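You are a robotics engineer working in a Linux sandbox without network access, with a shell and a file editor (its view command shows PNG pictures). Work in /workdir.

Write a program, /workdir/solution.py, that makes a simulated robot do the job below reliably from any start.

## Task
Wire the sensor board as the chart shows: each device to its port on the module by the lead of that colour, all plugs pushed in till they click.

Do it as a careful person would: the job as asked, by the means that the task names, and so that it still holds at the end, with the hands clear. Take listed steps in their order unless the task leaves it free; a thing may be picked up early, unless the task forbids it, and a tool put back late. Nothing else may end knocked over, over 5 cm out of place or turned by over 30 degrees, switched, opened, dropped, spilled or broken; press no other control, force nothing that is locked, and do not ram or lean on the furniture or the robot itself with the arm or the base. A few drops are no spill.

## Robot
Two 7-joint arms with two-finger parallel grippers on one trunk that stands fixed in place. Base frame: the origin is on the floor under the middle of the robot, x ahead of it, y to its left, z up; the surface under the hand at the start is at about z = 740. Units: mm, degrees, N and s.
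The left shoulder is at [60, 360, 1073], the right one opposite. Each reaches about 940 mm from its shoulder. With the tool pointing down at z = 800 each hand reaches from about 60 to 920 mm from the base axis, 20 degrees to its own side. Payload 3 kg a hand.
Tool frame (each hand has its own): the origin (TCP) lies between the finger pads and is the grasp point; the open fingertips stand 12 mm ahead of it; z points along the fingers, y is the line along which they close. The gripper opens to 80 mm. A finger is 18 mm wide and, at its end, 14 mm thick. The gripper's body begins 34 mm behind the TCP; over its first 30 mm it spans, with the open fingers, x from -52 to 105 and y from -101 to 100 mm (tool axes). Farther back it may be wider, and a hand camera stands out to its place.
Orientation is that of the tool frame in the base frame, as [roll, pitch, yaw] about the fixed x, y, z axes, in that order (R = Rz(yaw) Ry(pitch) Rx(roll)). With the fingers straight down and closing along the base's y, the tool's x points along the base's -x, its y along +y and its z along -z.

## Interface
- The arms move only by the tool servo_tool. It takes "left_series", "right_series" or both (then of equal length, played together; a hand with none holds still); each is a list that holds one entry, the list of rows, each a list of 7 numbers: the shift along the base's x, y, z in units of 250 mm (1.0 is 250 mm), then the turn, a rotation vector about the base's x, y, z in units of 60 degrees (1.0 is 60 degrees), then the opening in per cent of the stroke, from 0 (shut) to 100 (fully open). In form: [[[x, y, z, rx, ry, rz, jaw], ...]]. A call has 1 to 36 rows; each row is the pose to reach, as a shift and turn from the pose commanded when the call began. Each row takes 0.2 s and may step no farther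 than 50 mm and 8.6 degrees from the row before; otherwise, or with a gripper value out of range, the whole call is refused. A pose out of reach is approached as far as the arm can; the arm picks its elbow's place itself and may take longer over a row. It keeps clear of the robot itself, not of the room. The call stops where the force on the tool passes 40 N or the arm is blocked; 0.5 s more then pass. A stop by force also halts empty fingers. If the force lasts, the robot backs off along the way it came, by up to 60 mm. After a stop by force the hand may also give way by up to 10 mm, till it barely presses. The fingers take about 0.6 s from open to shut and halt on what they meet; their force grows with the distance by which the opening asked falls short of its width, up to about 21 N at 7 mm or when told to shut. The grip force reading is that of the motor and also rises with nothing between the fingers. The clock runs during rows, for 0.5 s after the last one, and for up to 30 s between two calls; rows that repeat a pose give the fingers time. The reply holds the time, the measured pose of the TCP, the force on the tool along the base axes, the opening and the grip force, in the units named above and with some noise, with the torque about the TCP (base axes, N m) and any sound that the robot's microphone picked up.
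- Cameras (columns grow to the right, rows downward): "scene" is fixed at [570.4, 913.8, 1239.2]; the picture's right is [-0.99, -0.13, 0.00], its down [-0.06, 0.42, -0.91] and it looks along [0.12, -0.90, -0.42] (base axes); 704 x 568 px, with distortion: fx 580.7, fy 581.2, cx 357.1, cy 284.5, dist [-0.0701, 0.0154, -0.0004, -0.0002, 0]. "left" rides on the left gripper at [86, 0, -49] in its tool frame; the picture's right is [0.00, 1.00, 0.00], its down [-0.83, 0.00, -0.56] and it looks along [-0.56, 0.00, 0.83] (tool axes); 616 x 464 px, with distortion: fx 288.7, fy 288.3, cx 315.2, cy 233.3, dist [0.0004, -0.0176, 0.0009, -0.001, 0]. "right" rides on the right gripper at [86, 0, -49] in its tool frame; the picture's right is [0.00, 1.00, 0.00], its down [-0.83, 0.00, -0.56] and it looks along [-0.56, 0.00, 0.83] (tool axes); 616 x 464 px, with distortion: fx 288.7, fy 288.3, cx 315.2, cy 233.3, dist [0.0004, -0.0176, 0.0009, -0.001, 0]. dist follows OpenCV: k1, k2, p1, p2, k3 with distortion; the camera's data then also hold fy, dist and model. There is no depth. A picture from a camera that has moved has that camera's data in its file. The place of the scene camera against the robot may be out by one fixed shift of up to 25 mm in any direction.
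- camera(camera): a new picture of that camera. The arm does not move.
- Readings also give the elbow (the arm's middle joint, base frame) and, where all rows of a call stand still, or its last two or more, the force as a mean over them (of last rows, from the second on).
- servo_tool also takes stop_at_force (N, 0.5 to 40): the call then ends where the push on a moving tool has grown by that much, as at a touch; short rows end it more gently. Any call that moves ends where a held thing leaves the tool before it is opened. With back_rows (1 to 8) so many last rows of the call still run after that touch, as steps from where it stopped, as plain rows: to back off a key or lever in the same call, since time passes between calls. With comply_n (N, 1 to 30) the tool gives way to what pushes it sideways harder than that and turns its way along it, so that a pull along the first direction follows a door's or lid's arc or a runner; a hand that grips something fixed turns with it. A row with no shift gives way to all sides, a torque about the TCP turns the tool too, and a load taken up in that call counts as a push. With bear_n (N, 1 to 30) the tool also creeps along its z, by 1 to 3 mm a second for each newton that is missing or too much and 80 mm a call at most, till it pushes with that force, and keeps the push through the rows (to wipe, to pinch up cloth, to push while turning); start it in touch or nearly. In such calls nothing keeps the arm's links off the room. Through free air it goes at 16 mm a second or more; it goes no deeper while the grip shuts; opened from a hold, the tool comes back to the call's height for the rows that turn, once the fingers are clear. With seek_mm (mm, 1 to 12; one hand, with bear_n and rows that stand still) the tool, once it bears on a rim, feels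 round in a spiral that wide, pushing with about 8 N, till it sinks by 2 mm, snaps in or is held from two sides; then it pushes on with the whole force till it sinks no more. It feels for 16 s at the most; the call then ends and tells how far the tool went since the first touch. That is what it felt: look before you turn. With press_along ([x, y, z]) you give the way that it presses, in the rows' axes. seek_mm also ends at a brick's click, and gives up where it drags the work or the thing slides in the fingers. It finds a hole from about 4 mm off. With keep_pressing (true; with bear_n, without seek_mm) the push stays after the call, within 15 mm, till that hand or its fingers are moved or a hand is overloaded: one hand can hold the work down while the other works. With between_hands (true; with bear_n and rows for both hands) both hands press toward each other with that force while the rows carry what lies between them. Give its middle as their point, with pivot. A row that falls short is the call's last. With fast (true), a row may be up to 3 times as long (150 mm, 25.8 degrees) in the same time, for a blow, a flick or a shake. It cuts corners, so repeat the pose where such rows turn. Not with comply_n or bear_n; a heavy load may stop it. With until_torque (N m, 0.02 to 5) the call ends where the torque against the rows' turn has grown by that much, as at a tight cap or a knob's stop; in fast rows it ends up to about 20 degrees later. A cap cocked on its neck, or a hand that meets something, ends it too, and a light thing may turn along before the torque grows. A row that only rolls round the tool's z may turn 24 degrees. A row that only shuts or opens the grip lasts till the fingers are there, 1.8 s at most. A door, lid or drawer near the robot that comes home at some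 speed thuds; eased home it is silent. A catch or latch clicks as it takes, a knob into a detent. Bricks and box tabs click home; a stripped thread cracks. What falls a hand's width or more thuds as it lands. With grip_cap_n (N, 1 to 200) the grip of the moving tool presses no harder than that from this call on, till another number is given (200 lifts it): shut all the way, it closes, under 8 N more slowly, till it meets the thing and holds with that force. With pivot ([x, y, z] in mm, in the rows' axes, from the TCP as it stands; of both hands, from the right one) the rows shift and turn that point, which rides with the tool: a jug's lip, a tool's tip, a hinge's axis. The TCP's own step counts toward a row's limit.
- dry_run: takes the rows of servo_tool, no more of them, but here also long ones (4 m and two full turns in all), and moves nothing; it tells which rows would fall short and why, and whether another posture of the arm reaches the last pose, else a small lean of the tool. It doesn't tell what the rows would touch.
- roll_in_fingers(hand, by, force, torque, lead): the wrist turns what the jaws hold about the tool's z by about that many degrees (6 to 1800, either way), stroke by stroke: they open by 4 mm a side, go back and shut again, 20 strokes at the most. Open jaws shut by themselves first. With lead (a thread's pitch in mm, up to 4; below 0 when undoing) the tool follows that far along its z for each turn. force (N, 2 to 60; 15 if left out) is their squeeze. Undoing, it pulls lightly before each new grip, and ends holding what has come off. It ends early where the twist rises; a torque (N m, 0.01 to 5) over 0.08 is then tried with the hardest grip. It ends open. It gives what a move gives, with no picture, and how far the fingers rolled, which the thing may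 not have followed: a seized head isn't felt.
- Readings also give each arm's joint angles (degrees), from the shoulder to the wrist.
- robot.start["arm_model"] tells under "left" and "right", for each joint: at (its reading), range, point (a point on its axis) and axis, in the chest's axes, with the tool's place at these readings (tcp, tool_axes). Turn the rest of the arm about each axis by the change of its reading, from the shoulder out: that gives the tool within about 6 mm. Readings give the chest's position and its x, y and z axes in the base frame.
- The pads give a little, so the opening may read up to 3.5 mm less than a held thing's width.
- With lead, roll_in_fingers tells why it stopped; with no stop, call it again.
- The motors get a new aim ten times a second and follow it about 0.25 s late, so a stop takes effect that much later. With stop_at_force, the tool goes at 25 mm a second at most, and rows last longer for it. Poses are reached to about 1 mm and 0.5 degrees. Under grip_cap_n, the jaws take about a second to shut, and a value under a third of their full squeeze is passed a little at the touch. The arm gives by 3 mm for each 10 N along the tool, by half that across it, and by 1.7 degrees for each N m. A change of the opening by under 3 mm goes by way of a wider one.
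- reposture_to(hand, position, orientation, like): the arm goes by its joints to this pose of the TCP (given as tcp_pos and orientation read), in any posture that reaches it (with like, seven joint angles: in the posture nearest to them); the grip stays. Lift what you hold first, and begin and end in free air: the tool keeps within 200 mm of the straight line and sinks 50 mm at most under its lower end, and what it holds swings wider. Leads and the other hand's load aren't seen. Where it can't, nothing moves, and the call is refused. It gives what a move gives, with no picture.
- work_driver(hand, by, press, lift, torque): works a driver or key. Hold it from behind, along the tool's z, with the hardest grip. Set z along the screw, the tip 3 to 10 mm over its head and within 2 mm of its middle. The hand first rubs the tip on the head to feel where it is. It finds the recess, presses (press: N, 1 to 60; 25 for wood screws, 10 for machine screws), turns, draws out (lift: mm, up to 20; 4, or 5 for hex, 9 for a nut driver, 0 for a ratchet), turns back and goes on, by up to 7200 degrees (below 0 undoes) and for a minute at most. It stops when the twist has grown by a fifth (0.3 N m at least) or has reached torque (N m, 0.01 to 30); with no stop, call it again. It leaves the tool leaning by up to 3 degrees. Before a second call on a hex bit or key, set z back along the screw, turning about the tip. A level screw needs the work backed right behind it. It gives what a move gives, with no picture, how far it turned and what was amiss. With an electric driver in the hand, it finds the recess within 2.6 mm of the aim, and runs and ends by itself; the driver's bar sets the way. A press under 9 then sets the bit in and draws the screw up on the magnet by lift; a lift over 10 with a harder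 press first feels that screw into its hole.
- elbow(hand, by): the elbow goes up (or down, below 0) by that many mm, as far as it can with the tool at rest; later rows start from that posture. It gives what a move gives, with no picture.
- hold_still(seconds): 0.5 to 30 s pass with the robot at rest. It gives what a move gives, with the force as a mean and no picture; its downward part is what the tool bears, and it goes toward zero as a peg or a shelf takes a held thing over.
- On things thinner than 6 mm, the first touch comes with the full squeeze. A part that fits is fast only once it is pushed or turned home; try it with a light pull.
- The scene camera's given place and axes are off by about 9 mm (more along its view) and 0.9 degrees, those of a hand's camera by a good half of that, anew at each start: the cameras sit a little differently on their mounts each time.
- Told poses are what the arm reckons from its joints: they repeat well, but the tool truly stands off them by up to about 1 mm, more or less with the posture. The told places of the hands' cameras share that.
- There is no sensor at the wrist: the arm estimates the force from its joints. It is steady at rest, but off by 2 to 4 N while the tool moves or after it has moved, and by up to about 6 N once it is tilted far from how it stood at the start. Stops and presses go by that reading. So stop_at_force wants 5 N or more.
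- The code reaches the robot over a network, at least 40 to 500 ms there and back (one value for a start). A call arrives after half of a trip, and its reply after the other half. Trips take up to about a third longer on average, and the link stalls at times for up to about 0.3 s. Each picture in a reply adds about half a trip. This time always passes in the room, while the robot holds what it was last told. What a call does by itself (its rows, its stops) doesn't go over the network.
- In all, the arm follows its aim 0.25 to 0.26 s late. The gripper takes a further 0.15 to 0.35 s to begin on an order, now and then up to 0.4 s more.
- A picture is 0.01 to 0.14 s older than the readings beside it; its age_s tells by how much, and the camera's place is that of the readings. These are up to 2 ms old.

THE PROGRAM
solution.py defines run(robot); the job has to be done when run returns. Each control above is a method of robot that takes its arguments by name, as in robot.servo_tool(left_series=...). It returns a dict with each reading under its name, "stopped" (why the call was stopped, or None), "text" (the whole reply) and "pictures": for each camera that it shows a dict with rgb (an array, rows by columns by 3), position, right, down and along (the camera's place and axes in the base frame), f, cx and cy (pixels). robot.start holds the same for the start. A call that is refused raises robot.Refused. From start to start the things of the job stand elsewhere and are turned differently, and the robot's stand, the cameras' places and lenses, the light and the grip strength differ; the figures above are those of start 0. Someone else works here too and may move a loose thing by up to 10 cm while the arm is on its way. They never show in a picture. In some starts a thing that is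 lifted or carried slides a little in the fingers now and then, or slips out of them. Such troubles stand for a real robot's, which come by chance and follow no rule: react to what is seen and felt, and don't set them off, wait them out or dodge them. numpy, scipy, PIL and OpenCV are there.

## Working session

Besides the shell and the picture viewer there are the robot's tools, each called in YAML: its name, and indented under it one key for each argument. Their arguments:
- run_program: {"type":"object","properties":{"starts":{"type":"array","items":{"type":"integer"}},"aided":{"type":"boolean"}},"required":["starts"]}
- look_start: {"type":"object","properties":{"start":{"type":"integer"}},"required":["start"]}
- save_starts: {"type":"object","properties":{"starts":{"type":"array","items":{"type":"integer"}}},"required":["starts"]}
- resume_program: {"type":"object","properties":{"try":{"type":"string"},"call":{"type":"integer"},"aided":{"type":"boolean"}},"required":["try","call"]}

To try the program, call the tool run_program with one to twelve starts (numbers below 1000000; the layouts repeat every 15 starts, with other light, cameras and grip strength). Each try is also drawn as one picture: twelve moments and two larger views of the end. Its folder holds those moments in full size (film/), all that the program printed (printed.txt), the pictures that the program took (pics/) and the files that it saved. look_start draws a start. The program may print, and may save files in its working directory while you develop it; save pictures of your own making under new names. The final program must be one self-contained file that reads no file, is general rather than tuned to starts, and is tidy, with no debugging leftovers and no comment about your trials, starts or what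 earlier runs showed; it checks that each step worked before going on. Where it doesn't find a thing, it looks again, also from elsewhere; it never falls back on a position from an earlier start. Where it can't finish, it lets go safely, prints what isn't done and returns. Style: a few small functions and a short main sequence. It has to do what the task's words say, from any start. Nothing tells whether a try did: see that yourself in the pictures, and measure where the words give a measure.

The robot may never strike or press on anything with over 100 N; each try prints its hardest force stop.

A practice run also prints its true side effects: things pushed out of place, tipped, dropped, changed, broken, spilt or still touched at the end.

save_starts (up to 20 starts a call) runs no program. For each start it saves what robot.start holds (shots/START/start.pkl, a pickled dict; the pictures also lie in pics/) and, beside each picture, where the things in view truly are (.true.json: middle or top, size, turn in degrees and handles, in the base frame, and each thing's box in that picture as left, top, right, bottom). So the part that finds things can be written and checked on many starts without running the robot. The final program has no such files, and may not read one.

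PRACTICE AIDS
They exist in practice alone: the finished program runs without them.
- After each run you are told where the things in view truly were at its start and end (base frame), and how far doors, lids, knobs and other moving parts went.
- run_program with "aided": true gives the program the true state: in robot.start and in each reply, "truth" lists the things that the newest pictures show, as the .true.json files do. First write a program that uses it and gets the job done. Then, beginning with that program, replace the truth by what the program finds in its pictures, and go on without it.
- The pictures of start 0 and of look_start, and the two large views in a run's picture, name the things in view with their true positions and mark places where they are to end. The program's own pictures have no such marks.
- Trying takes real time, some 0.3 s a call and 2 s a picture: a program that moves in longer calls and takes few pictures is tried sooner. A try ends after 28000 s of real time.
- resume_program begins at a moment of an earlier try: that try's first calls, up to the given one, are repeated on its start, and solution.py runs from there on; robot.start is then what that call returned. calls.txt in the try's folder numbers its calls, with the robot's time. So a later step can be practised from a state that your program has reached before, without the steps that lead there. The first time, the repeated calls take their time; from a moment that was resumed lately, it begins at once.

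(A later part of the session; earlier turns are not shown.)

```bash
cd /workdir && cat dev/p1_see.py dev/p2_map.py
```

```text
"""Wire the sensor board as its chart shows.

Lengths are in mm and angles in degrees.  Once the board is found, all places are in its
frame: x = 0 on the socket faces (the robot stands at -x), y along the row, z = 0 on the bench.
"""
from collections import Counter, namedtuple
from contextlib import suppress
from itertools import permutations, product

import cv2
import numpy as np
from scipy import ndimage, sparse
from scipy.optimize import least_squares
from scipy.sparse.csgraph import dijkstra
from scipy.spatial import cKDTree
from scipy.spatial.transform import Rotation

COLOURS = ("yellow", "orange", "green", "purple", "black")
BENCH_TINT = np.array([0.87, 1.03, 1.15])   # the blue of the bench, as a ratio to white
SOCKET_HEIGHT = 49.2
PLUG_RADIUS = 7.5
UP = np.array([0.0, 0.0, 1.0])

Plug = namedtuple("Plug", "middle heading")


class Stuck(Exception):
    """The job cannot go on."""


def toward(heading):
    angle = np.radians(heading)
    return np.stack([np.cos(angle), np.sin(angle), 0 * angle], -1)


def wrap(angle):
    return (angle + 180) % 360 - 180


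def grid(xs, ys, zs):
    return np.stack(np.meshgrid(xs, ys, zs, indexing="ij"), -1).squeeze().astype(float)


# ---------------------------------------------------------------- cameras, sockets and chart

class View:
    """A picture and the camera that took it."""

    def __init__(self, picture, origin, frame, mount):
        u, _, vt = np.linalg.svd(np.array([picture[k] for k in ("right", "down", "along")], float).T)
        self.told = (np.array(picture["position"]) - origin) @ frame, frame.T @ u @ vt
        self.focal = np.array([picture["f"], picture["fy"]])
        self.centre = np.array([picture["cx"], picture["cy"]])
        self.distortion = picture["dist"]
        self.rgb = np.asarray(picture["rgb"], np.float32)
        self.remount(mount)

    def remount(self, mount):
        """Correct the told camera pose by a shift and a turn in the camera's own axes."""
        position, axes = self.told
        self.position = position + axes @ mount[:3]
        self.axes = axes @ Rotation.from_rotvec(mount[3:], degrees=True).as_matrix()
        return self

    def project(self, points):
        local = (points - self.position) @ self.axes
        x, y = np.moveaxis(np.clip(local[..., :2] / np.maximum(local[..., 2:], 1.0), -1.5, 1.5), -1, 0)
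        k1, k2, p1, p2, k3 = self.distortion
        rr = x * x + y * y
        radial = 1 + rr * (k1 + rr * (k2 + rr * k3))
        return np.stack([x * radial + 2 * p1 * x * y + p2 * (rr + 2 * x * x),
                         y * radial + 2 * p2 * x * y + p1 * (rr + 2 * y * y)], -1) * self.focal + self.centre

    def sample(self, points):
        """The colours seen at a 2-D array of points; NaN outside the picture."""
        pixels = self.project(points).astype(np.float32)
        return cv2.remap(self.rgb, pixels, None, cv2.INTER_LINEAR, borderValue=(np.nan,) * 3)

    def carry_to(self, points, axis, value):
        """Move points along their lines of sight until one coordinate has the given value."""
        rays = points - self.position
        return self.position + rays * (value - self.position[axis]) / rays[..., axis, None]


def ring_centre(view, guess):
    """The point where the brightness gradients around a socket meet."""
    steps = np.arange(-13, 13.1, 0.25)
    offsets = grid([0], steps, steps)
    weight = np.clip(12 - np.linalg.norm(offsets, axis=-1), 0, 1)
    centre = guess.copy()
    for _ in range(5):
        grey = cv2.GaussianBlur(view.sample(centre + offsets).mean(-1), (0, 0), 2.5)
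        if np.isnan(grey).any():
            return None
        along_y, along_z = np.gradient(grey)
        across = np.stack([along_z * weight, -along_y * weight], -1).reshape(-1, 2)
        centre[1:] += np.linalg.lstsq(across, (across * offsets[..., 1:].reshape(-1, 2)).sum(1), rcond=None)[0]
    return centre


def find_rings(view, face, height):
    """Points on the upright plane x = face where the view shows a dark hole in an even ring."""
    points = grid([face], np.arange(-500, 600), height + np.arange(-50, 50))
    grey = cv2.GaussianBlur(view.sample(points).mean(-1), (0, 0), 1.2)
    ring = np.array([np.roll(grey, np.round(7 * toward(a)[:2]).astype(int), (0, 1)) for a in np.arange(0, 360, 22.5)])
    score = np.nan_to_num((ring.mean(0) - grey) / (ring.std(0) + 0.05 * ring.mean(0) + 1))
    peaks = points[(score > 5) & (score == ndimage.maximum_filter(score, 15))]
    return [centre for centre in (ring_centre(view, peak) for peak in peaks) if centre is not None]


def fit_row(shots, hands):
    """Fit the hands' camera mounts and a level row of sockets to the (hand, view) shots.

    Updates the mounts and returns the sockets that were seen more than once, left to right.
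    """
    split = 6 * len(hands)
    fit = start = np.r_[np.concatenate([hand.mount for hand in hands]), 0, 0, SOCKET_HEIGHT]
    leeway = np.r_[np.tile([20, 20, 40, 2, 2, 2], len(hands)), 200, 200, 200]
    sightings = []

    def mount(fit, hand):
        return fit[:split].reshape(-1, 6)[hands.index(hand)]

    def row(fit):
        (face, skew, height), ys = fit[split:split + 3], fit[split + 3:]
        return np.c_[face + skew * ys / 100, ys, np.full(len(ys), height)]

    def misfit(fit):
        prior = (fit[:split + 3] - start) / leeway
        return np.concatenate([prior] + [(view.remount(mount(fit, hand)).project(row(fit)[which]) - pixels).ravel()
                                         for hand, view, which, pixels in sightings])

    for hand, view in shots:
        face, _, height = fit[split:split + 3]
        rings = find_rings(view.remount(mount(fit, hand)), face, height)
        which, pixels = [], []
        for ring in rings:
            x, y, _ = view.carry_to(ring, 2, height)
            if abs(x - face) < 40:
                if not (abs(fit[split + 3:] - y) < 19).any():
                    fit = np.r_[fit, y]
                which.append(abs(fit[split + 3:] - y).argmin())
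                pixels.append(view.project(ring))
        if which:
            sightings.append((hand, view, which, np.array(pixels)))
            fit = least_squares(misfit, fit, loss="soft_l1", f_scale=0.5).x
    for hand in hands:
        hand.mount = mount(fit, hand)
    seen = Counter(k for _, _, which, _ in sightings for k in which)
    sockets = row(fit)[[k for k in seen if seen[k] > 1]]
    return sockets[np.argsort(-sockets[:, 1])]


def tints(ratio):
    """Warmth (red over blue), greenness and brightness of colours given as a ratio to a backdrop."""
    red, green, blue = np.moveaxis(np.log(ratio + 0.02), -1, 0)
    return red - blue, green - (red + blue) / 2, ratio.mean(-1)


def colour_masks(ratio):
    """Where each lead colour, and bare metal, shows in colours given as a ratio to the bench."""
    warm, green, bright = tints(ratio)
    neutral = (warm > 0.14) & (warm < 0.55) & (abs(green + 0.03) < 0.14)
    return {"yellow": (warm > 0.7) & (green > 0.16 * warm), "orange": (warm > 0.7) & (green <= 0.16 * warm),
            "green": (green > 0.25) & (green > 0.8 * warm), "purple": (green < -0.25) & (warm < 0.5),
            "black": neutral & (bright < 0.75), "metal": neutral & (bright >= 0.75)}


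def read_chart(view, sockets):
    """The lead colour for each socket, from picture rows that cross one line below every socket."""
    rgb = cv2.GaussianBlur(view.rgb, (1, 3), 0)
    ratio = rgb / np.maximum(cv2.morphologyEx(rgb, cv2.MORPH_CLOSE, np.ones((1, 15))), 1)
    masks = colour_masks(ratio / BENCH_TINT)
    order = slice(None, None, -1 if view.axes[1, 0] > 0 else 1)
    votes = Counter()
    for row, shade in enumerate(ratio.min(-1)):
        runs, count = ndimage.label(shade < 0.6)
        if count != len(sockets):
            continue
        columns = np.ravel(ndimage.minimum_position(shade, runs, range(1, count + 1)))[order]
        colours = tuple(next((c for c in COLOURS if masks[c][row, column]), None) for column in columns)
        paired = None not in colours and set(Counter(colours).values()) == {2}
        if paired and abs(np.corrcoef(columns, sockets[:, 1])[0, 1]) > 0.997:
            votes[colours] += 1
    return next((colours for colours, count in votes.most_common(1) if count >= 3), None)


# ---------------------------------------------------------------- the board and the leads on the bench

def box_distance(boxes, points):
    """Distance of each point from the nearest box."""
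    return np.min([np.linalg.norm(points - np.clip(points, low, high), axis=-1) for low, high in boxes], 0)


def box_hides(boxes, eye, points):
    """Which points the boxes screen from the eye."""
    rays = points - eye + 1e-9
    hidden = np.zeros(points.shape[:-1], bool)
    for low, high in boxes:
        a, b = (low - eye) / rays, (high - eye) / rays
        hidden |= np.maximum(np.minimum(a, b).max(-1), 0) < np.minimum(np.maximum(a, b).min(-1), 1)
    return hidden


class Board:
    """The sockets, which of them are filled, the room that the board takes up and the bench's edges."""

    def __init__(self, sockets, colours):
        self.sockets, self.colours, self.tried = sockets, colours, []
        self.filled = {}        # socket: how far its plug stands out of its seat
        ys = sockets[:, 1]
        ports = [y for y in ys if np.sort(abs(ys - y))[1] < 50]
        self.solids = [((43, ys[-1] - 65, 0), (100, ys[0] + 35, 173)),              # plate
                       ((0, ports[-1] - 32, 22), (45, ports[0] + 30, 95))]          # module
        self.solids += [((0, y - 19, 31), (45, y + 19, 141)) for y in ys if y not in ports]
        self.solids += [((-15, (a + b) / 2 - 8, 41), (0, (a + b) / 2 + 8, 57))      # capped ports
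                        for a, b in zip(ports, ports[1:]) if a - b > 63]
        self.low, self.high = np.array([-300, ys[-1] - 180]), np.array([45, ys[0] + 230])

    def boxes(self):
        return self.solids + [((-46, y - 8, 41), (0, y + 8, 58)) for y in self.sockets[list(self.filled), 1]]

    def pair(self, colour):
        """The left and the right socket of a colour."""
        return [k for k, wanted in enumerate(self.colours) if wanted == colour]

    def find_edges(self, views):
        """Narrow the working area to the bench's front and left edge."""
        plan = Plan(views, self.solids, self.low, self.high, 0.0)
        self.low[0] = plan.points[np.argmax(plan.masks["bare"].mean(1) > 0.5), 0, 0] + 2
        self.high[1] = plan.points[0, -1 - np.argmax(plan.masks["bare"].mean(0)[::-1] > 0.5), 1] - 2

    def inspect(self, views):
        """Check that the plugs are still in their sockets, by where each one's coloured body ends."""
        plan = Plan(views, self.solids, (-52, self.low[1]), (2, self.high[1]), SOCKET_HEIGHT + 7)
        for k in list(self.filled):
            strip = grid(np.arange(-50, 0), self.sockets[k, 1] + np.arange(-4, 5), [0])
            body = plan.masks[self.colours[k]][plan.cells(strip)].mean(1)
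            fit = np.convolve(body, np.r_[-np.ones(6), np.ones(18)], "valid") / 18
            self.filled[k] = 21.5 - fit.argmax()
            self.fits = getattr(self, 'fits', {}); self.fits[k] = round(fit.max(), 2)  # DEBUG
            if fit.max() < 0.35:
                del self.filled[k]

    def faulty(self):
        """A socket whose plug stands out, or whose lead is not plugged in at its other end."""
        return next((k for k, out in self.filled.items()
                     if out > 5 or not all(j in self.filled for j in self.pair(self.colours[k]))), None)


def bench_colour(view):
    pixels = view.rgb[::4, ::4].reshape(-1, 3)
    warm, green, _ = tints(pixels / 255)
    bluish = pixels[(warm > -0.5) & (warm < -0.08) & (abs(green) < 0.15)]
    return np.median(bluish, 0) if len(bluish) > 500 else 130 * BENCH_TINT


def sort_colours(ratio):
    """Masks of the lead colours, of metal and of bare bench in a picture given as a ratio to the bench."""
    warm, green, bright = tints(ratio)
    masks = colour_masks(ratio)
    coloured = ndimage.binary_dilation(np.any([masks[c] for c in COLOURS if c != "black"], 0), iterations=2)
    smooth = ndimage.gaussian_filter(np.nan_to_num(bright), 0.8)
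    masks["black"] |= (smooth < np.where(warm > 0, 0.72, 0.55) * ndimage.grey_closing(smooth, 9)) & ~coloured
    masks = {name: ndimage.binary_opening(mask, np.ones((2, 2))) for name, mask in masks.items()}
    return masks | {"bare": (abs(warm) < 0.14) & (abs(green) < 0.14) & ~masks["black"]}


def unit(vectors):
    return vectors / np.linalg.norm(vectors, axis=-1, keepdims=True)


def hanging_score(view, masks, colour, poses):
    """How well a hanging plug fits the view at each pose: its middle, and the slope of its axis in x and y."""
    parts = ((colour, 1.0, 7.5, (-14, -10, -6, -2, 1, 4), (-6, -3, 3, 6)), (colour, 0.3, 2.5, (-36, -31, -26, -22), (-1, 1)),
             (colour, -0.5, 0, (-14, -6, 2, 10), (-9.5, 9.5)), (colour, -0.3, 0, (-34, -30, -26), (-6, 6)),
             (colour, -0.4, 7.5, (8, 10, 13), (-4, 0, 4)), ("bare", -0.4, 7.5, (10, 13, 16), (-5, 0, 5)),
             ("black", 0.3, 4, (25, 27), (-2.5, 2.5)), ("black", -0.3, 0, (35, 37), (-2, 2)),
             ("black", -0.2, 0, (26, 29), (-6, 6)))
    middles, axes = poses[:, :3], unit(np.c_[poses[:, 3:], -np.ones(len(poses))])
    across = unit(np.cross(axes, view.position - middles))
    score = 0
    for name, weight, radius, downs, sides in parts:
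        down, side = (a.reshape(-1, 1, 1) for a in np.meshgrid(downs, sides))
        skin = down * axes + side * across + np.sqrt(np.maximum(radius ** 2 - side ** 2, 0)) * np.cross(across, axes)
        pixels = view.project(middles + skin).astype(np.float32)
        score = score + weight * cv2.remap(masks[name].astype(np.float32), pixels, None, cv2.INTER_LINEAR).mean(0)
    return score


def hanging_plug(views, colour, guess):
    """The middle and the axis of a plug that hangs near a point; None unless all views show it there."""
    ratios = [view.rgb / bench_colour(view) for view in views]
    masks = [sort_colours(ratio) | {"black": np.clip((0.55 - ratio.max(-1)) / 0.2, 0, 1)} for ratio in ratios]
    random = np.random.default_rng(0)
    poses = np.r_[guess, 0, 0] + random.uniform(-1, 1, (30000, 5)) * [55, 55, 45, 0.4, 0.4]
    for spread in np.geomspace(3, 0.4, 14):
        scores = np.array([hanging_score(view, mask, colour, poses) for view, mask in zip(views, masks)])
        best = np.argsort(-scores.sum(0))[:100]
        pose, fits = poses[best].mean(0), scores[:, best].mean(1)
        poses = np.repeat(poses[best], 20, 0) + spread * random.normal(size=(2000, 5)) * [1, 1, 1, 0.04, 0.04]
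    log('  hanging', colour, pose[:3], np.degrees(np.arctan(pose[3:])), np.round(fits * 100))  # DEBUG
    if fits.mean() > 0.7 and fits.min() > 0.6:
        return pose[:3], unit(np.r_[pose[3:], -1])


class Plan:
    """A top view, one cell to the mm and sorted into colours, of what lies at a height over the bench."""

    def __init__(self, views, screens, low, high, height=PLUG_RADIUS):
        self.points = grid(np.arange(low[0], high[0]), np.arange(low[1], high[1]), [0])
        self.points[..., 2] = height(self.points[..., 0]) if callable(height) else height
        ratio = np.full(self.points.shape, np.nan)
        nearest = np.full(self.points.shape[:2], np.inf)
        for view in views:
            colours = view.sample(self.points) / bench_colour(view)
            fingers = view.project(self.points)[..., 1] > view.centre[1] + 104
            hidden = np.isnan(colours[..., 0]) | fingers | box_hides(screens, view.position, self.points)
            distance = np.linalg.norm(self.points - view.position, axis=-1)
            better = (distance < nearest) & ~hidden
            ratio[better], nearest[better] = colours[better], distance[better]
        self.seen, self.ratio = np.isfinite(nearest), ratio  # DEBUG
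        self.masks = sort_colours(ratio)

    def cells(self, points):
        cells = np.round(points[..., :2] - self.points[0, 0, :2]).astype(int)
        return tuple(np.clip(cells[..., k], 0, self.points.shape[k] - 1) for k in (0, 1))

    def plug_score(self, colour, middles, headings):
        """How well a plug (coloured body, metal collar, black nose) fits at each middle and heading."""
        own, metal, black, bare = (self.masks[name] for name in (colour, "metal", "black", "bare"))
        parts = ((own, 1.0, np.arange(-15, 5, 2), (-5.5, -2, 2, 5.5)), (own, 0.3, (-26, -23, -20), (-2, 2)),
                 (own, -0.5, np.arange(-25, 5, 4), (-10, 10)), (metal, 0.6, (7.5, 10, 12.5, 15), (-3, -1, 1, 3)),
                 (bare, -0.4, (8, 11, 14), (-4, 0, 4)), (black, 0.5, (18.5, 21, 24, 27), (-2, 0, 2)),
                 (black, -0.3, (21, 24, 27), (-7, 7)), (black, -0.2, (31, 33), (-2, 0, 2)))
        along, across = toward(headings), toward(headings + 90)
        score = 0
        for layer, weight, us, vs in parts:
            u, v = (a.reshape(-1, 1, 1, 1) for a in np.meshgrid(us, vs))
            score = score + weight * layer[self.cells(middles[:, None] + u * along + v * across)].mean(0)
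        return score

    def plugs(self, colour):
        """The plugs of one colour that lie in view, best fit first."""
        thick = ndimage.distance_transform_edt(self.masks[colour])
        found = []
        while thick.max() >= 4 and len(found) < 10:
            middle, heading = self.points.reshape(-1, 3)[thick.argmax()], 0
            thick[np.linalg.norm(self.points - middle, axis=-1) < 16] = 0
            for reach, step, turns, spread in ((14, 2, np.arange(0, 360, 10), 0), (3, 0.5, np.arange(-8, 9), 0.03)):
                steps = np.arange(-reach, reach + 0.1, step)
                middles, headings = middle + grid(steps, steps, [0]).reshape(-1, 3), heading + turns
                score = self.plug_score(colour, middles, headings)
                best = np.argwhere(score >= score.max() - spread)[:None if spread else 1]
                middle, heading = middles[best[:, 0]].mean(0), headings[best[:, 1]].mean()
            found.append((score.max(), Plug(middle, wrap(heading))))
        plugs = []
        for score, plug in sorted(found, key=lambda pair: -pair[0]):
            if score > 1.55 and all(np.linalg.norm(plug.middle - other.middle) > 14 for other in plugs):
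                plugs.append(plug)
        self.scores = sorted(round(s, 2) for s, _ in found)[::-1]  # DEBUG
        return plugs

    def trace(self, colour, start, finish=None):
        """Points 2 mm apart along a lead, from one point on it to another or to as far as it shows."""
        depth, bare = ndimage.distance_transform_edt(self.masks[colour])[::2, ::2], self.masks["bare"][::2, ::2]
        cost = np.where(depth > 0, 0.3 / np.maximum(depth, 1) ** 2, np.where(bare, 8.0, 2.0)).ravel()
        points, index = self.points[::2, ::2].reshape(-1, 3), np.arange(depth.size).reshape(depth.shape)
        pairs = ((index[1:], index[:-1]), (index[:, 1:], index[:, :-1]),
                 (index[1:, 1:], index[:-1, :-1]), (index[1:, :-1], index[:-1, 1:]))
        a, b = (np.concatenate([pair[k].ravel() for pair in pairs]) for k in (0, 1))
        weights = (cost[a] + cost[b]) * np.linalg.norm(points[a] - points[b], axis=1) / 4
        away = np.linalg.norm(points - start, axis=1)
        total, before = dijkstra(sparse.csr_matrix((weights, (a, b)), (depth.size,) * 2), False, away.argmin(), True)
        cells = [np.argmax(away - 1.5 * total) if finish is None else np.linalg.norm(points - finish, axis=1).argmin()]
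        while before[cells[-1]] >= 0:
            cells.append(before[cells[-1]])
        line = ndimage.gaussian_filter1d(points[cells[::-1]], 3, axis=0, mode="nearest")
        line = np.vstack([start, line, points[cells[0]]])
        run = np.r_[0, np.cumsum(np.linalg.norm(np.diff(line[:, :2], axis=0), axis=1))]
        return np.stack([np.interp(np.arange(0, run[-1] + 2.1, 2), run, line[:, k]) for k in range(3)], -1)
```

```bash
cd /workdir && cat dev/p3_hand.py dev/p4_plan.py
```

```text
# ---------------------------------------------------------------- the hands

TILT = 32.0       # lean of the fingers toward a held plug's nose; the camera then looks straight down
SAFE = 165.0      # height at which a hand clears the board and the leads
REACH = 775.0     # from shoulder to wrist
CAMERA, SIGHT = np.array([86, 0, -49]), np.array([-0.56, 0, 0.83])      # in the tool frame
POSTURE = {"left": [-98, 22, 105, 148, -80, 21, -106],     # elbows a little out: the wrists then stay
           "right": [-55, 22, 83, 138, -78, 33, -95]}      # clear of their limits and the arms of the room
REACHING = [-65, 36, 76, 134, -95, 33, -98]
HAND = np.vstack([block.reshape(-1, 3) for block in (      # points on a hand, in its tool frame
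    grid([-26, 0, 26], np.linspace(-100, 100, 21), [-34]), grid([-32, 32], np.linspace(-100, 100, 11), [-55, -95]),
    grid([-52], [-20, 0, 20], [-46]), grid([-9, 9], [-14, 0, 14], np.arange(12, -20, -3)),
    grid([0], [0], [-130, -170, -210])[:, None] + 55 * toward(np.arange(0, 360, 30)),
    grid([0], [-14, 0, 14], [0])[:, None] + [(74, 0, -57), (98, 0, -41), (115, 0, -66)])])


def tool_axes(heading, tilt):
    """Fingers pointing down and leaning by `tilt` toward `heading`, with the camera on that side."""
    angles = np.stack(np.broadcast_arrays(-tilt, heading), -1)
    return Rotation.from_euler("yz", angles, degrees=True).as_matrix() @ np.diag([1.0, -1.0, -1.0])


def touch_height(tilt):
    """Height of the tool's origin when the fingertips touch the bench."""
    return 12 * np.cos(np.radians(tilt)) + 9 * np.sin(np.radians(abs(tilt)))


class Hand:
    """One arm with its gripper and camera, commanded in the board's frame."""

    def __init__(self, robot, name):
        self.robot, self.name, self.side = robot, name, 1 if name == "left" else -1
        self.origin, self.frame = np.array([760.0, 0.0, 740.0]), np.eye(3)
        self.mount, self.opening, self.reply = np.zeros(6), 80.0, robot.start

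    @property
    def position(self):
        return (np.array(self.reply[self.name + "_tcp_pos"]) - self.origin) @ self.frame

    @property
    def axes(self):
        return self.frame.T @ Rotation.from_euler("xyz", self.reply[self.name + "_orientation"], degrees=True).as_matrix()

    @property
    def heading(self):
        return self.unwrap(np.degrees(np.arctan2(self.axes[0, 1], -self.axes[1, 1])))

    @property
    def tilt(self):
        return np.degrees(np.arcsin(self.axes[2, 0]))

    @property
    def joints(self):
        return np.array(self.reply[self.name + "_joint angles"])

    @property
    def gap(self):
        return self.reply[self.name + "_finger_gap"]

    @property
    def has_plug(self):
        return self.opening == 0 and 11 < self.gap < 16

    @property
    def has_lead(self):
        return self.opening == 0 and 0.8 < self.gap < 16

    def unwrap(self, heading):
        """The same heading within the half turn to either side of this hand's outward direction."""
        return wrap(heading - 90 * self.side) + 90 * self.side

    def reaches(self, positions, headings, tilt):
        shoulder = (np.array([60, 360 * self.side, 1073]) - self.origin) @ self.frame
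        wrists = positions - 211 * tool_axes(headings, tilt)[..., 2]
        return (np.linalg.norm(wrists - shoulder, axis=-1) < REACH) & (abs(wrap(headings - 85 * self.side)) < 112)

    def rows(self, position, heading, tilt, count):
        start, goal = np.array([self.heading, self.tilt]), np.array([heading, tilt])
        rows = []
        for share in np.arange(1, count + 1) / count:
            turn = Rotation.from_matrix(tool_axes(*(start + share * (goal - start))) @ self.axes.T).as_rotvec(degrees=True)
            rows.append([*self.frame @ (position - self.position) * share / 250, *self.frame @ turn / 60, self.opening / 0.8])
        return np.array(rows).tolist()

    def steps(self, position, heading, tilt, pace):
        turn = np.hypot(heading - self.heading, tilt - self.tilt)
        return int(min(36, 1 + max(np.linalg.norm(position - self.position) / pace, turn / 7)))

    def servo(self, rows, **options):
        self.reply = self.robot.servo_tool(**{self.name + "_series": [rows]}, **options)
        return not self.reply["stopped"]

    def move(self, position, heading=None, tilt=TILT, pace=40, **options):
        """Go straight to a pose, `pace` mm to the row; True if the hand got there."""
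        pose = np.array(position, float), self.heading if heading is None else heading, tilt
        self.servo(self.rows(*pose, self.steps(*pose, pace)), **options)
        return np.linalg.norm(self.position - position) < 4

    def stay(self, count=1, **options):
        return self.servo([[0.0] * 6 + [self.opening / 0.8]] * count, **options)

    def grip(self, opening):
        self.opening = opening
        self.stay()

    def look(self):
        picture = self.robot.camera(camera=self.name)["pictures"][self.name]
        return View(picture, self.origin, self.frame, self.mount)

    def look_at(self, point, heading, tilt, distance):
        """A picture with the point in its middle."""
        self.move(point - tool_axes(heading, tilt) @ (CAMERA + distance * SIGHT), heading, tilt)
        return self.look()

    def rise(self):
        if self.position[2] < SAFE - 5:
            self.move([*self.position[:2], SAFE], tilt=self.tilt)

    def station(self, out):
        """A place high over the bench's front, `out` from the board's middle on this hand's side."""
        return np.array([-215, 80 + self.side * out, 235])

    def take_posture(self, joints):
        """Change the arm's posture, with the hand where it is; the old one stays if the robot finds no way."""
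        with suppress(self.robot.Refused):
            self.reply = self.robot.reposture_to(hand=self.name, position=self.reply[self.name + "_tcp_pos"],
                                                 orientation=self.reply[self.name + "_orientation"], like=joints)
            _C[0] += 1; log('  repost', self.name, np.round(self.joints), np.round(self.position), self.gap)  # DEBUG

    def tidy_posture(self):
        if abs(self.joints - POSTURE[self.name]).max() > 12:
            self.take_posture(POSTURE[self.name])

    def reach_posture(self):
        """Turn the elbow outward if it has swung in, where the arm could not push toward the board."""
        if self.joints[1] < 15:
            self.take_posture(REACHING)

    def park(self):
        """Stand aside, out of the other hand's way."""
        self.rise()
        if self.side * (self.station(180) - self.position)[1] > 100:
            self.move(self.station(180), 0)
            self.tidy_posture()
        aside = self.station(315 - 15 * self.side)
        if np.linalg.norm(self.position - aside) > 10:
            self.move(aside, 0)
        if self.joints[1] < 5:
            self.tidy_posture()


def move_both(hands, poses, pace=25):
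    """Move the hands together, each to its (position, heading, tilt)."""
    moves = [(hand, np.array(position, float), *turn) for hand, (position, *turn) in zip(hands, poses)]
    count = max(hand.steps(*pose, pace) for hand, *pose in moves)
    reply = hands[0].robot.servo_tool(**{hand.name + "_series": [hand.rows(*pose, count)] for hand, *pose in moves})
    for hand in hands:
        hand.reply = reply


def settle_frame(hands, sockets):
    """Put the hands' frame on the row of sockets and return the sockets in that frame."""
    skew, face = np.polyfit(sockets[:, 1], sockets[:, 0], 1)
    shift = np.array([face, 0, sockets[0, 2] - SOCKET_HEIGHT])
    turn = Rotation.from_euler("z", -np.arctan(skew)).as_matrix()
    for hand in hands:
        hand.origin, hand.frame = hand.origin + hand.frame @ shift, hand.frame @ turn
    return (sockets - shift) @ turn


def find_sockets(hands, offset):
    """Look at the board from several sides with each hand, and calibrate both cameras on its sockets."""
    shots = []
    for hand in hands[::-1]:
        side, mine = hand.side, []
        y = 70 + 160 * side + offset
        for x, shift, z, turn, tilt in ((-160, 0, 190, 0, -10), (-60, 0, 190, 0, 10), (-80, 0, 110, 0, -25),
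                                        (-90, -90, 120, 40, -15), (-90, 90, 120, -40, -15)):
            hand.move([x, y + side * shift, z], side * (180 + turn), tilt)
            mine.append((hand, hand.look()))
        hand.move([-160, y, 180], side * 90, 20)
        hand.move([-180, y, 130], 0, 38)
        mine.insert(3, (hand, hand.look()))
        fit_row(mine, [hand])
        shots += mine
        if side < 0:
            hand.move([-180, -300, 220], 0)
    return fit_row(shots, hands)


def survey(hands):
    """The board, once the sockets that were found agree with the lines on the chart."""
    left = hands[0]
    for offset in (0, 25, -25):
        sockets = find_sockets(hands, offset)
        if len(sockets) == 2 * len(COLOURS):
            sockets = settle_frame(hands, sockets)
            for place in ([0, 130, 350], [-20, 100, 330], [10, 160, 370]):
                left.move(place, 180, -42)
                colours = read_chart(left.look(), sockets)
                log('NOTE chart', len(sockets), colours and ''.join(c[0] for c in colours))  # DEBUG
                if colours:
                    return Board(sockets, colours)
        log('NOTE sockets', len(sockets))  # DEBUG
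        left.park()
    raise Stuck("the sockets and the chart could not be made out")


def overview(hands):
    """A picture from each hand, together covering the bench in front of the board."""
    for hand in hands:
        hand.rise()
    move_both(hands, [(hand.station(180), 0, TILT) for hand in hands], pace=40)
    for hand in hands:
        hand.tidy_posture()
    return [hand.look() for hand in hands]


# ---------------------------------------------------------------- choosing the next step

SPAN = 465.0      # between the middles of a straight lead's plugs
DROP = 427.0      # from a hand that holds one plug down to the middle of the other, hanging free
JAWS = 22.0       # opening with which the fingers come down on a plug or a cable

End = namedtuple("End", "colour plug path hidden")      # the path starts at this end, `hidden` short of its plug
Rake = namedtuple("Rake", "hand colour point behind tilt goal_x")
Hold = namedtuple("Hold", "hand colour point heading on_plug drop lane")       # with no lane, to wire the lead


def loop_height(x):
    """About how high a lead stands over the bench once it is plugged in."""
    return np.interp(x, [-220, -60], [15, SOCKET_HEIGHT])


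def outward(path):
    """Heading of a path, at each of its points, toward its start."""
    ahead = ndimage.gaussian_filter1d(path, 4, axis=0, order=1, mode="nearest")
    return np.degrees(np.arctan2(-ahead[:, 1], -ahead[:, 0]))


def patch(point, heading, along, across):
    """Points laid out along and across a heading."""
    u, v = (a.reshape(-1, 1) for a in np.meshgrid(along, across))
    return point + u * toward(heading) + v * toward(heading + 90)


def distance(points, lines):
    """Distance over the bench from each point to the nearest of the lines."""
    return cKDTree(np.vstack([np.full((1, 3), 1e4), *lines])[:, :2]).query(points[..., :2])[0]


class Scene:
    """The leads as they lie at one moment, and what the hands can do with them."""

    def __init__(self, hands, board, views):
        self.hands, self.board = hands, board
        self.plan = Plan(views, board.boxes(), board.low, board.high, 4.0)
        raised = Plan(views, board.solids, board.low, (-42, board.high[1]), loop_height)
        self.wired, self.loops, self.ends, self.outlines = [], [], [], {}
        for colour in COLOURS:
            tails = [board.sockets[k] + [-46, 0, 0] for k in board.pair(colour) if k in board.filled]
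            if tails:
                self.wired.append(colour)
                self.loops.append(raised.trace(colour, *tails))
            else:
                self.add_loose(colour)

    def add_loose(self, colour):
        """Find a lead on the bench: its two ends, and points that cover it for a cable's radius around each."""
        plugs = self.plan.plugs(colour)[:2]
        known = [plug.middle for plug in plugs]
        if not known:
            blobs, count = ndimage.label(self.plan.masks[colour])
            if not count:
                return
            cells = self.plan.points[blobs == np.bincount(blobs.ravel())[1:].argmax() + 1]
            known = [self.plan.trace(colour, cells[len(cells) // 2])[-1]]
        path = self.plan.trace(colour, *known)
        hidden = max(SPAN - 2 * len(path), 0) / max(2 - len(plugs), 1)
        for plug, line in zip(plugs + [None, None], (path, path[::-1])):
            self.ends.append(End(colour, plug, line, 0 if plug else hidden))
        self.outlines[colour] = np.vstack([path] + [patch(*plug, np.arange(-24, 27, 3), (-5, 0, 5)) for plug in plugs])

    def covered(self, colour):
        """How many other loose leads lie over a lead: where two cross, the lower one's colour is broken."""
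        def broken(one, by):
            cells, near = self.plan.cells(self.outlines[one]), distance(self.outlines[one], [self.outlines[by]]) < 4
            return (~self.plan.masks[one][cells] & self.plan.masks[by][cells] & near).sum()
        return sum(broken(colour, other) > broken(other, colour) for other in self.outlines if other != colour)

    def others(self, colour):
        return [outline for other, outline in self.outlines.items() if other != colour]

    def room(self, colour, points):
        """Free space between the points and the nearest other lead."""
        return min(distance(points, self.others(colour)).min() - 2.5, distance(points, self.loops).min() - 5)

    def clear(self, hand, point, heading, tilt, margin=2.5):
        """Whether the hand can stand with its fingertips on the bench at this point."""
        position = point * [1, 1, 0] + touch_height(tilt) * UP
        on_bench = (point[:2] > self.board.low + [10, 20]).all() and point[1] < self.board.high[1] - 15
        return on_bench and hand.reaches(position, heading, tilt) \
            and box_distance(self.board.boxes(), position + HAND @ tool_axes(heading, tilt).T).min() > margin

    def bother(self, hand, point):
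        """A cost for reaching over to the other hand's side, and for a spot that has been tried before."""
        over = max(hand.side * (60 - point[1]), 0)
        tried = sum(np.linalg.norm(point[:2] - step.point[:2]) < 15 for step in self.board.tried)
        return over * (1 + over / 50) + 150 * tried

    def hooks(self, end, run):
        """Whether a lead, held `run` from its plug, has its short end under a loop."""
        nose = patch(*end.plug, np.arange(0, 30, 3), [0]) if end.plug else end.path[:1]
        return distance(np.vstack([nose, end.path[:int(run - end.hidden) // 2 + 1]]), self.loops).min() < 12

    def holds(self, end):
        """The ways, with their costs, to take a lead at this end: by the plug, or else by the cable."""
        headings = outward(end.path)
        spots = [(end.path[k], headings[k], end.hidden + 2 * k) for k in range(6, len(end.path) - 6, 3)]
        spots = [spot for spot in spots if 44 <= spot[2] <= 115] + ([(*end.plug, 0)] if end.plug else [])
        for (point, heading, run), hand in product(spots, self.hands):
            grip, tilt = (point, 0) if run else (point - 9 * toward(heading), TILT)
            room = self.room(end.colour, patch(grip + (run == 0) * 2 * toward(heading), heading,
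                                               np.arange(-10, 11, 5), np.linspace(-1, 1, 13) * (JAWS / 2 + 14)))
            if room > 0 and grip[0] < -55 and self.clear(hand, grip, heading, tilt):
                cost = (200 + run / 3) * (run > 0) + 1500 * self.hooks(end, run) + 12 * max(7 - room, 0)
                yield (cost + self.bother(hand, point),
                       Hold(hand, end.colour, point, hand.unwrap(heading), run == 0, SPAN - run if run else DROP, None))

    def lanes(self, hold):
        """The places, with their costs, to which a held plug can be drawn: beyond the sockets, near the front edge."""
        side = hold.hand.side
        y = side * (max(side * self.board.sockets[:, 1]) + 100)
        for x in np.arange(self.board.low[0] + 32, -120, 5):
            way, headings = np.linspace(hold.point, [x, y, 0], 40), np.linspace(hold.heading, 90 * side, 40)
            room = self.room(hold.colour, patch(way[-1], 90 * side, np.arange(-30, 31, 10), [0]))
            if room > 26 and distance(way, self.loops).min() > 30 and np.linalg.norm(way[-1] - way[0]) > 30 \
                    and all(self.clear(hold.hand, *pose, TILT) for pose in zip(way[::13], headings[::13])):
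                hindered = sum(distance(way, [end.path]).min() < 6 or distance(way[4:], [end.path[:1]]).min() < 34
                               for end in self.ends if end.colour != hold.colour)
                yield 2 * (x - self.board.low[0]) + 20 * max(32 - room, 0) + 100 * hindered, hold._replace(lane=way[-1])

    def leeway(self, colour, points):
        """How far these points can move toward the robot before they come close to another loose lead."""
        apart = points[:, None] - np.vstack([np.full((1, 3), -1e4), *self.others(colour)])
        return apart[(abs(apart[..., 1]) < 8) & (apart[..., 0] > 0), 0].min(initial=1e4) - 36

    def track(self, point, length):
        """Points from this one toward the robot, as far as a finger can go without straining a wired loop."""
        track = point + np.arange(0, length, 4)[:, None] * [-1, 0, 0]
        for loop in self.loops:
            taut = np.linalg.norm(track[:, None, :2] - loop[[0, -1], :2], axis=-1).sum(-1) > SPAN - 100
            track = track[np.cumsum((np.cumsum(distance(track, [loop]) < 20) > 0) & taut) == 0]
        return track

    def rakes(self, end):
        """The ways, with their costs, to draw an end toward the robot with a fingertip set behind it."""
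        own = self.outlines[end.colour]
        for k in range(0, len(end.path) - 15, 3):
            point, leeway = end.path[k], self.leeway(end.colour, end.path[max(k - 30, 0):k + 10])
            crowds = leeway < 18
            track = self.track(point, min(max(point[0] + 130, 30), 70 if crowds else 0.9 * leeway))
            if len(track) < 5 or track[-1, 0] < self.board.low[0] + 35 + 45 * crowds:
                continue
            edge = own[(abs(own[:, 1] - point[1]) < 15) & (abs(own[:, 0] - point[0]) < 30), 0].max() + 9 * (k < 20)
            cost = 1.5 * abs(end.hidden + 2 * k - 55) + 4 * max(track[-1, 0] + 120, 0) + 25 * max(8 - len(track), 0) \
                + crowds * (400 if self.trouble(end, self.wired) else 1200) \
                + 40 * sum((distance(track, [line]) < 20).any() for line in self.loops)
            for hand, tilt, behind in product(self.hands, (TILT, 45), (11, 8, 6)):
                tip = np.array([edge + behind, point[1], 0])
                if self.clear(hand, tip - [2, 0, 0], 0, tilt, 0.7):
                    tight = 25 * max(4 - self.room(end.colour, patch(tip, 0, (0, 3), np.arange(-14, 15, 4))), 0)
                    yield (cost + tight + 2 * (tilt - TILT) + 8 * (11 - behind) + self.bother(hand, point),
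                           Rake(hand, end.colour, point, tip[0] - point[0], tilt, track[-1, 0] + edge - point[0] + 6))

    def trouble(self, end, wired):
        """How hard an end is to get at once these leads are wired: close to the board, or under a loop."""
        x, y, _ = end.path[0]
        spans = (self.board.sockets[self.board.pair(colour), 1] for colour in wired)
        spanned = any(low - 40 < y < high + 40 for high, low in spans)
        return np.interp(x, [-108, -100, -30], [0, 2200, 3200]) + spanned * np.interp(x, [-200, -110], [2200, 2800])

    def outlook(self, ends, wired):
        """The least trouble, over all orders, in wiring the leads of these ends after those that are wired."""
        return min((sum(min(self.trouble(end, wired + list(order[:k])) for end in ends if end.colour == colour)
                        for k, colour in enumerate(order))
                    for order in permutations({end.colour for end in ends})))

    def options(self, colour):
        """The steps for a lead, with their costs: wire it if that buries no other, else draw it aside, else rake it out."""
        ends = [end for end in self.ends if end.colour == colour]
        outlook = self.outlook([end for end in self.ends if end.colour != colour], self.wired + [colour])
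        holds = [(cost + 150 * self.covered(colour), hold) for end in ends for cost, hold in self.holds(end)]
        tried = [step for step in self.board.tried if step.colour == colour]
        drawn = sum(isinstance(step, Hold) and step.lane is not None for step in tried)
        aside = drawn and any(self.trouble(end, COLOURS) == 0 for end in ends)
        depth = np.median(self.outlines[colour][:, 0]) - self.board.low[0]
        for cost, hold in holds:
            yield cost + outlook, hold
            if hold.on_plug and not aside:
                yield from ((cost + more + 400 + depth + 400 * drawn, draw) for more, draw in self.lanes(hold))
        if not any(hold.on_plug and cost < 700 for cost, hold in holds):
            base = 1200 if all(self.trouble(end, self.wired) for end in ends) else 1800
            yield from ((cost + base + depth + 50 * len(tried), rake) for end in ends for cost, rake in self.rakes(end))

    def next_step(self):
        """The cheapest Rake or Hold; None if nothing can be done."""
        options = (option for colour in self.outlines for option in self.options(colour))
        return min(options, key=lambda option: option[0], default=(0, None))[1]
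```

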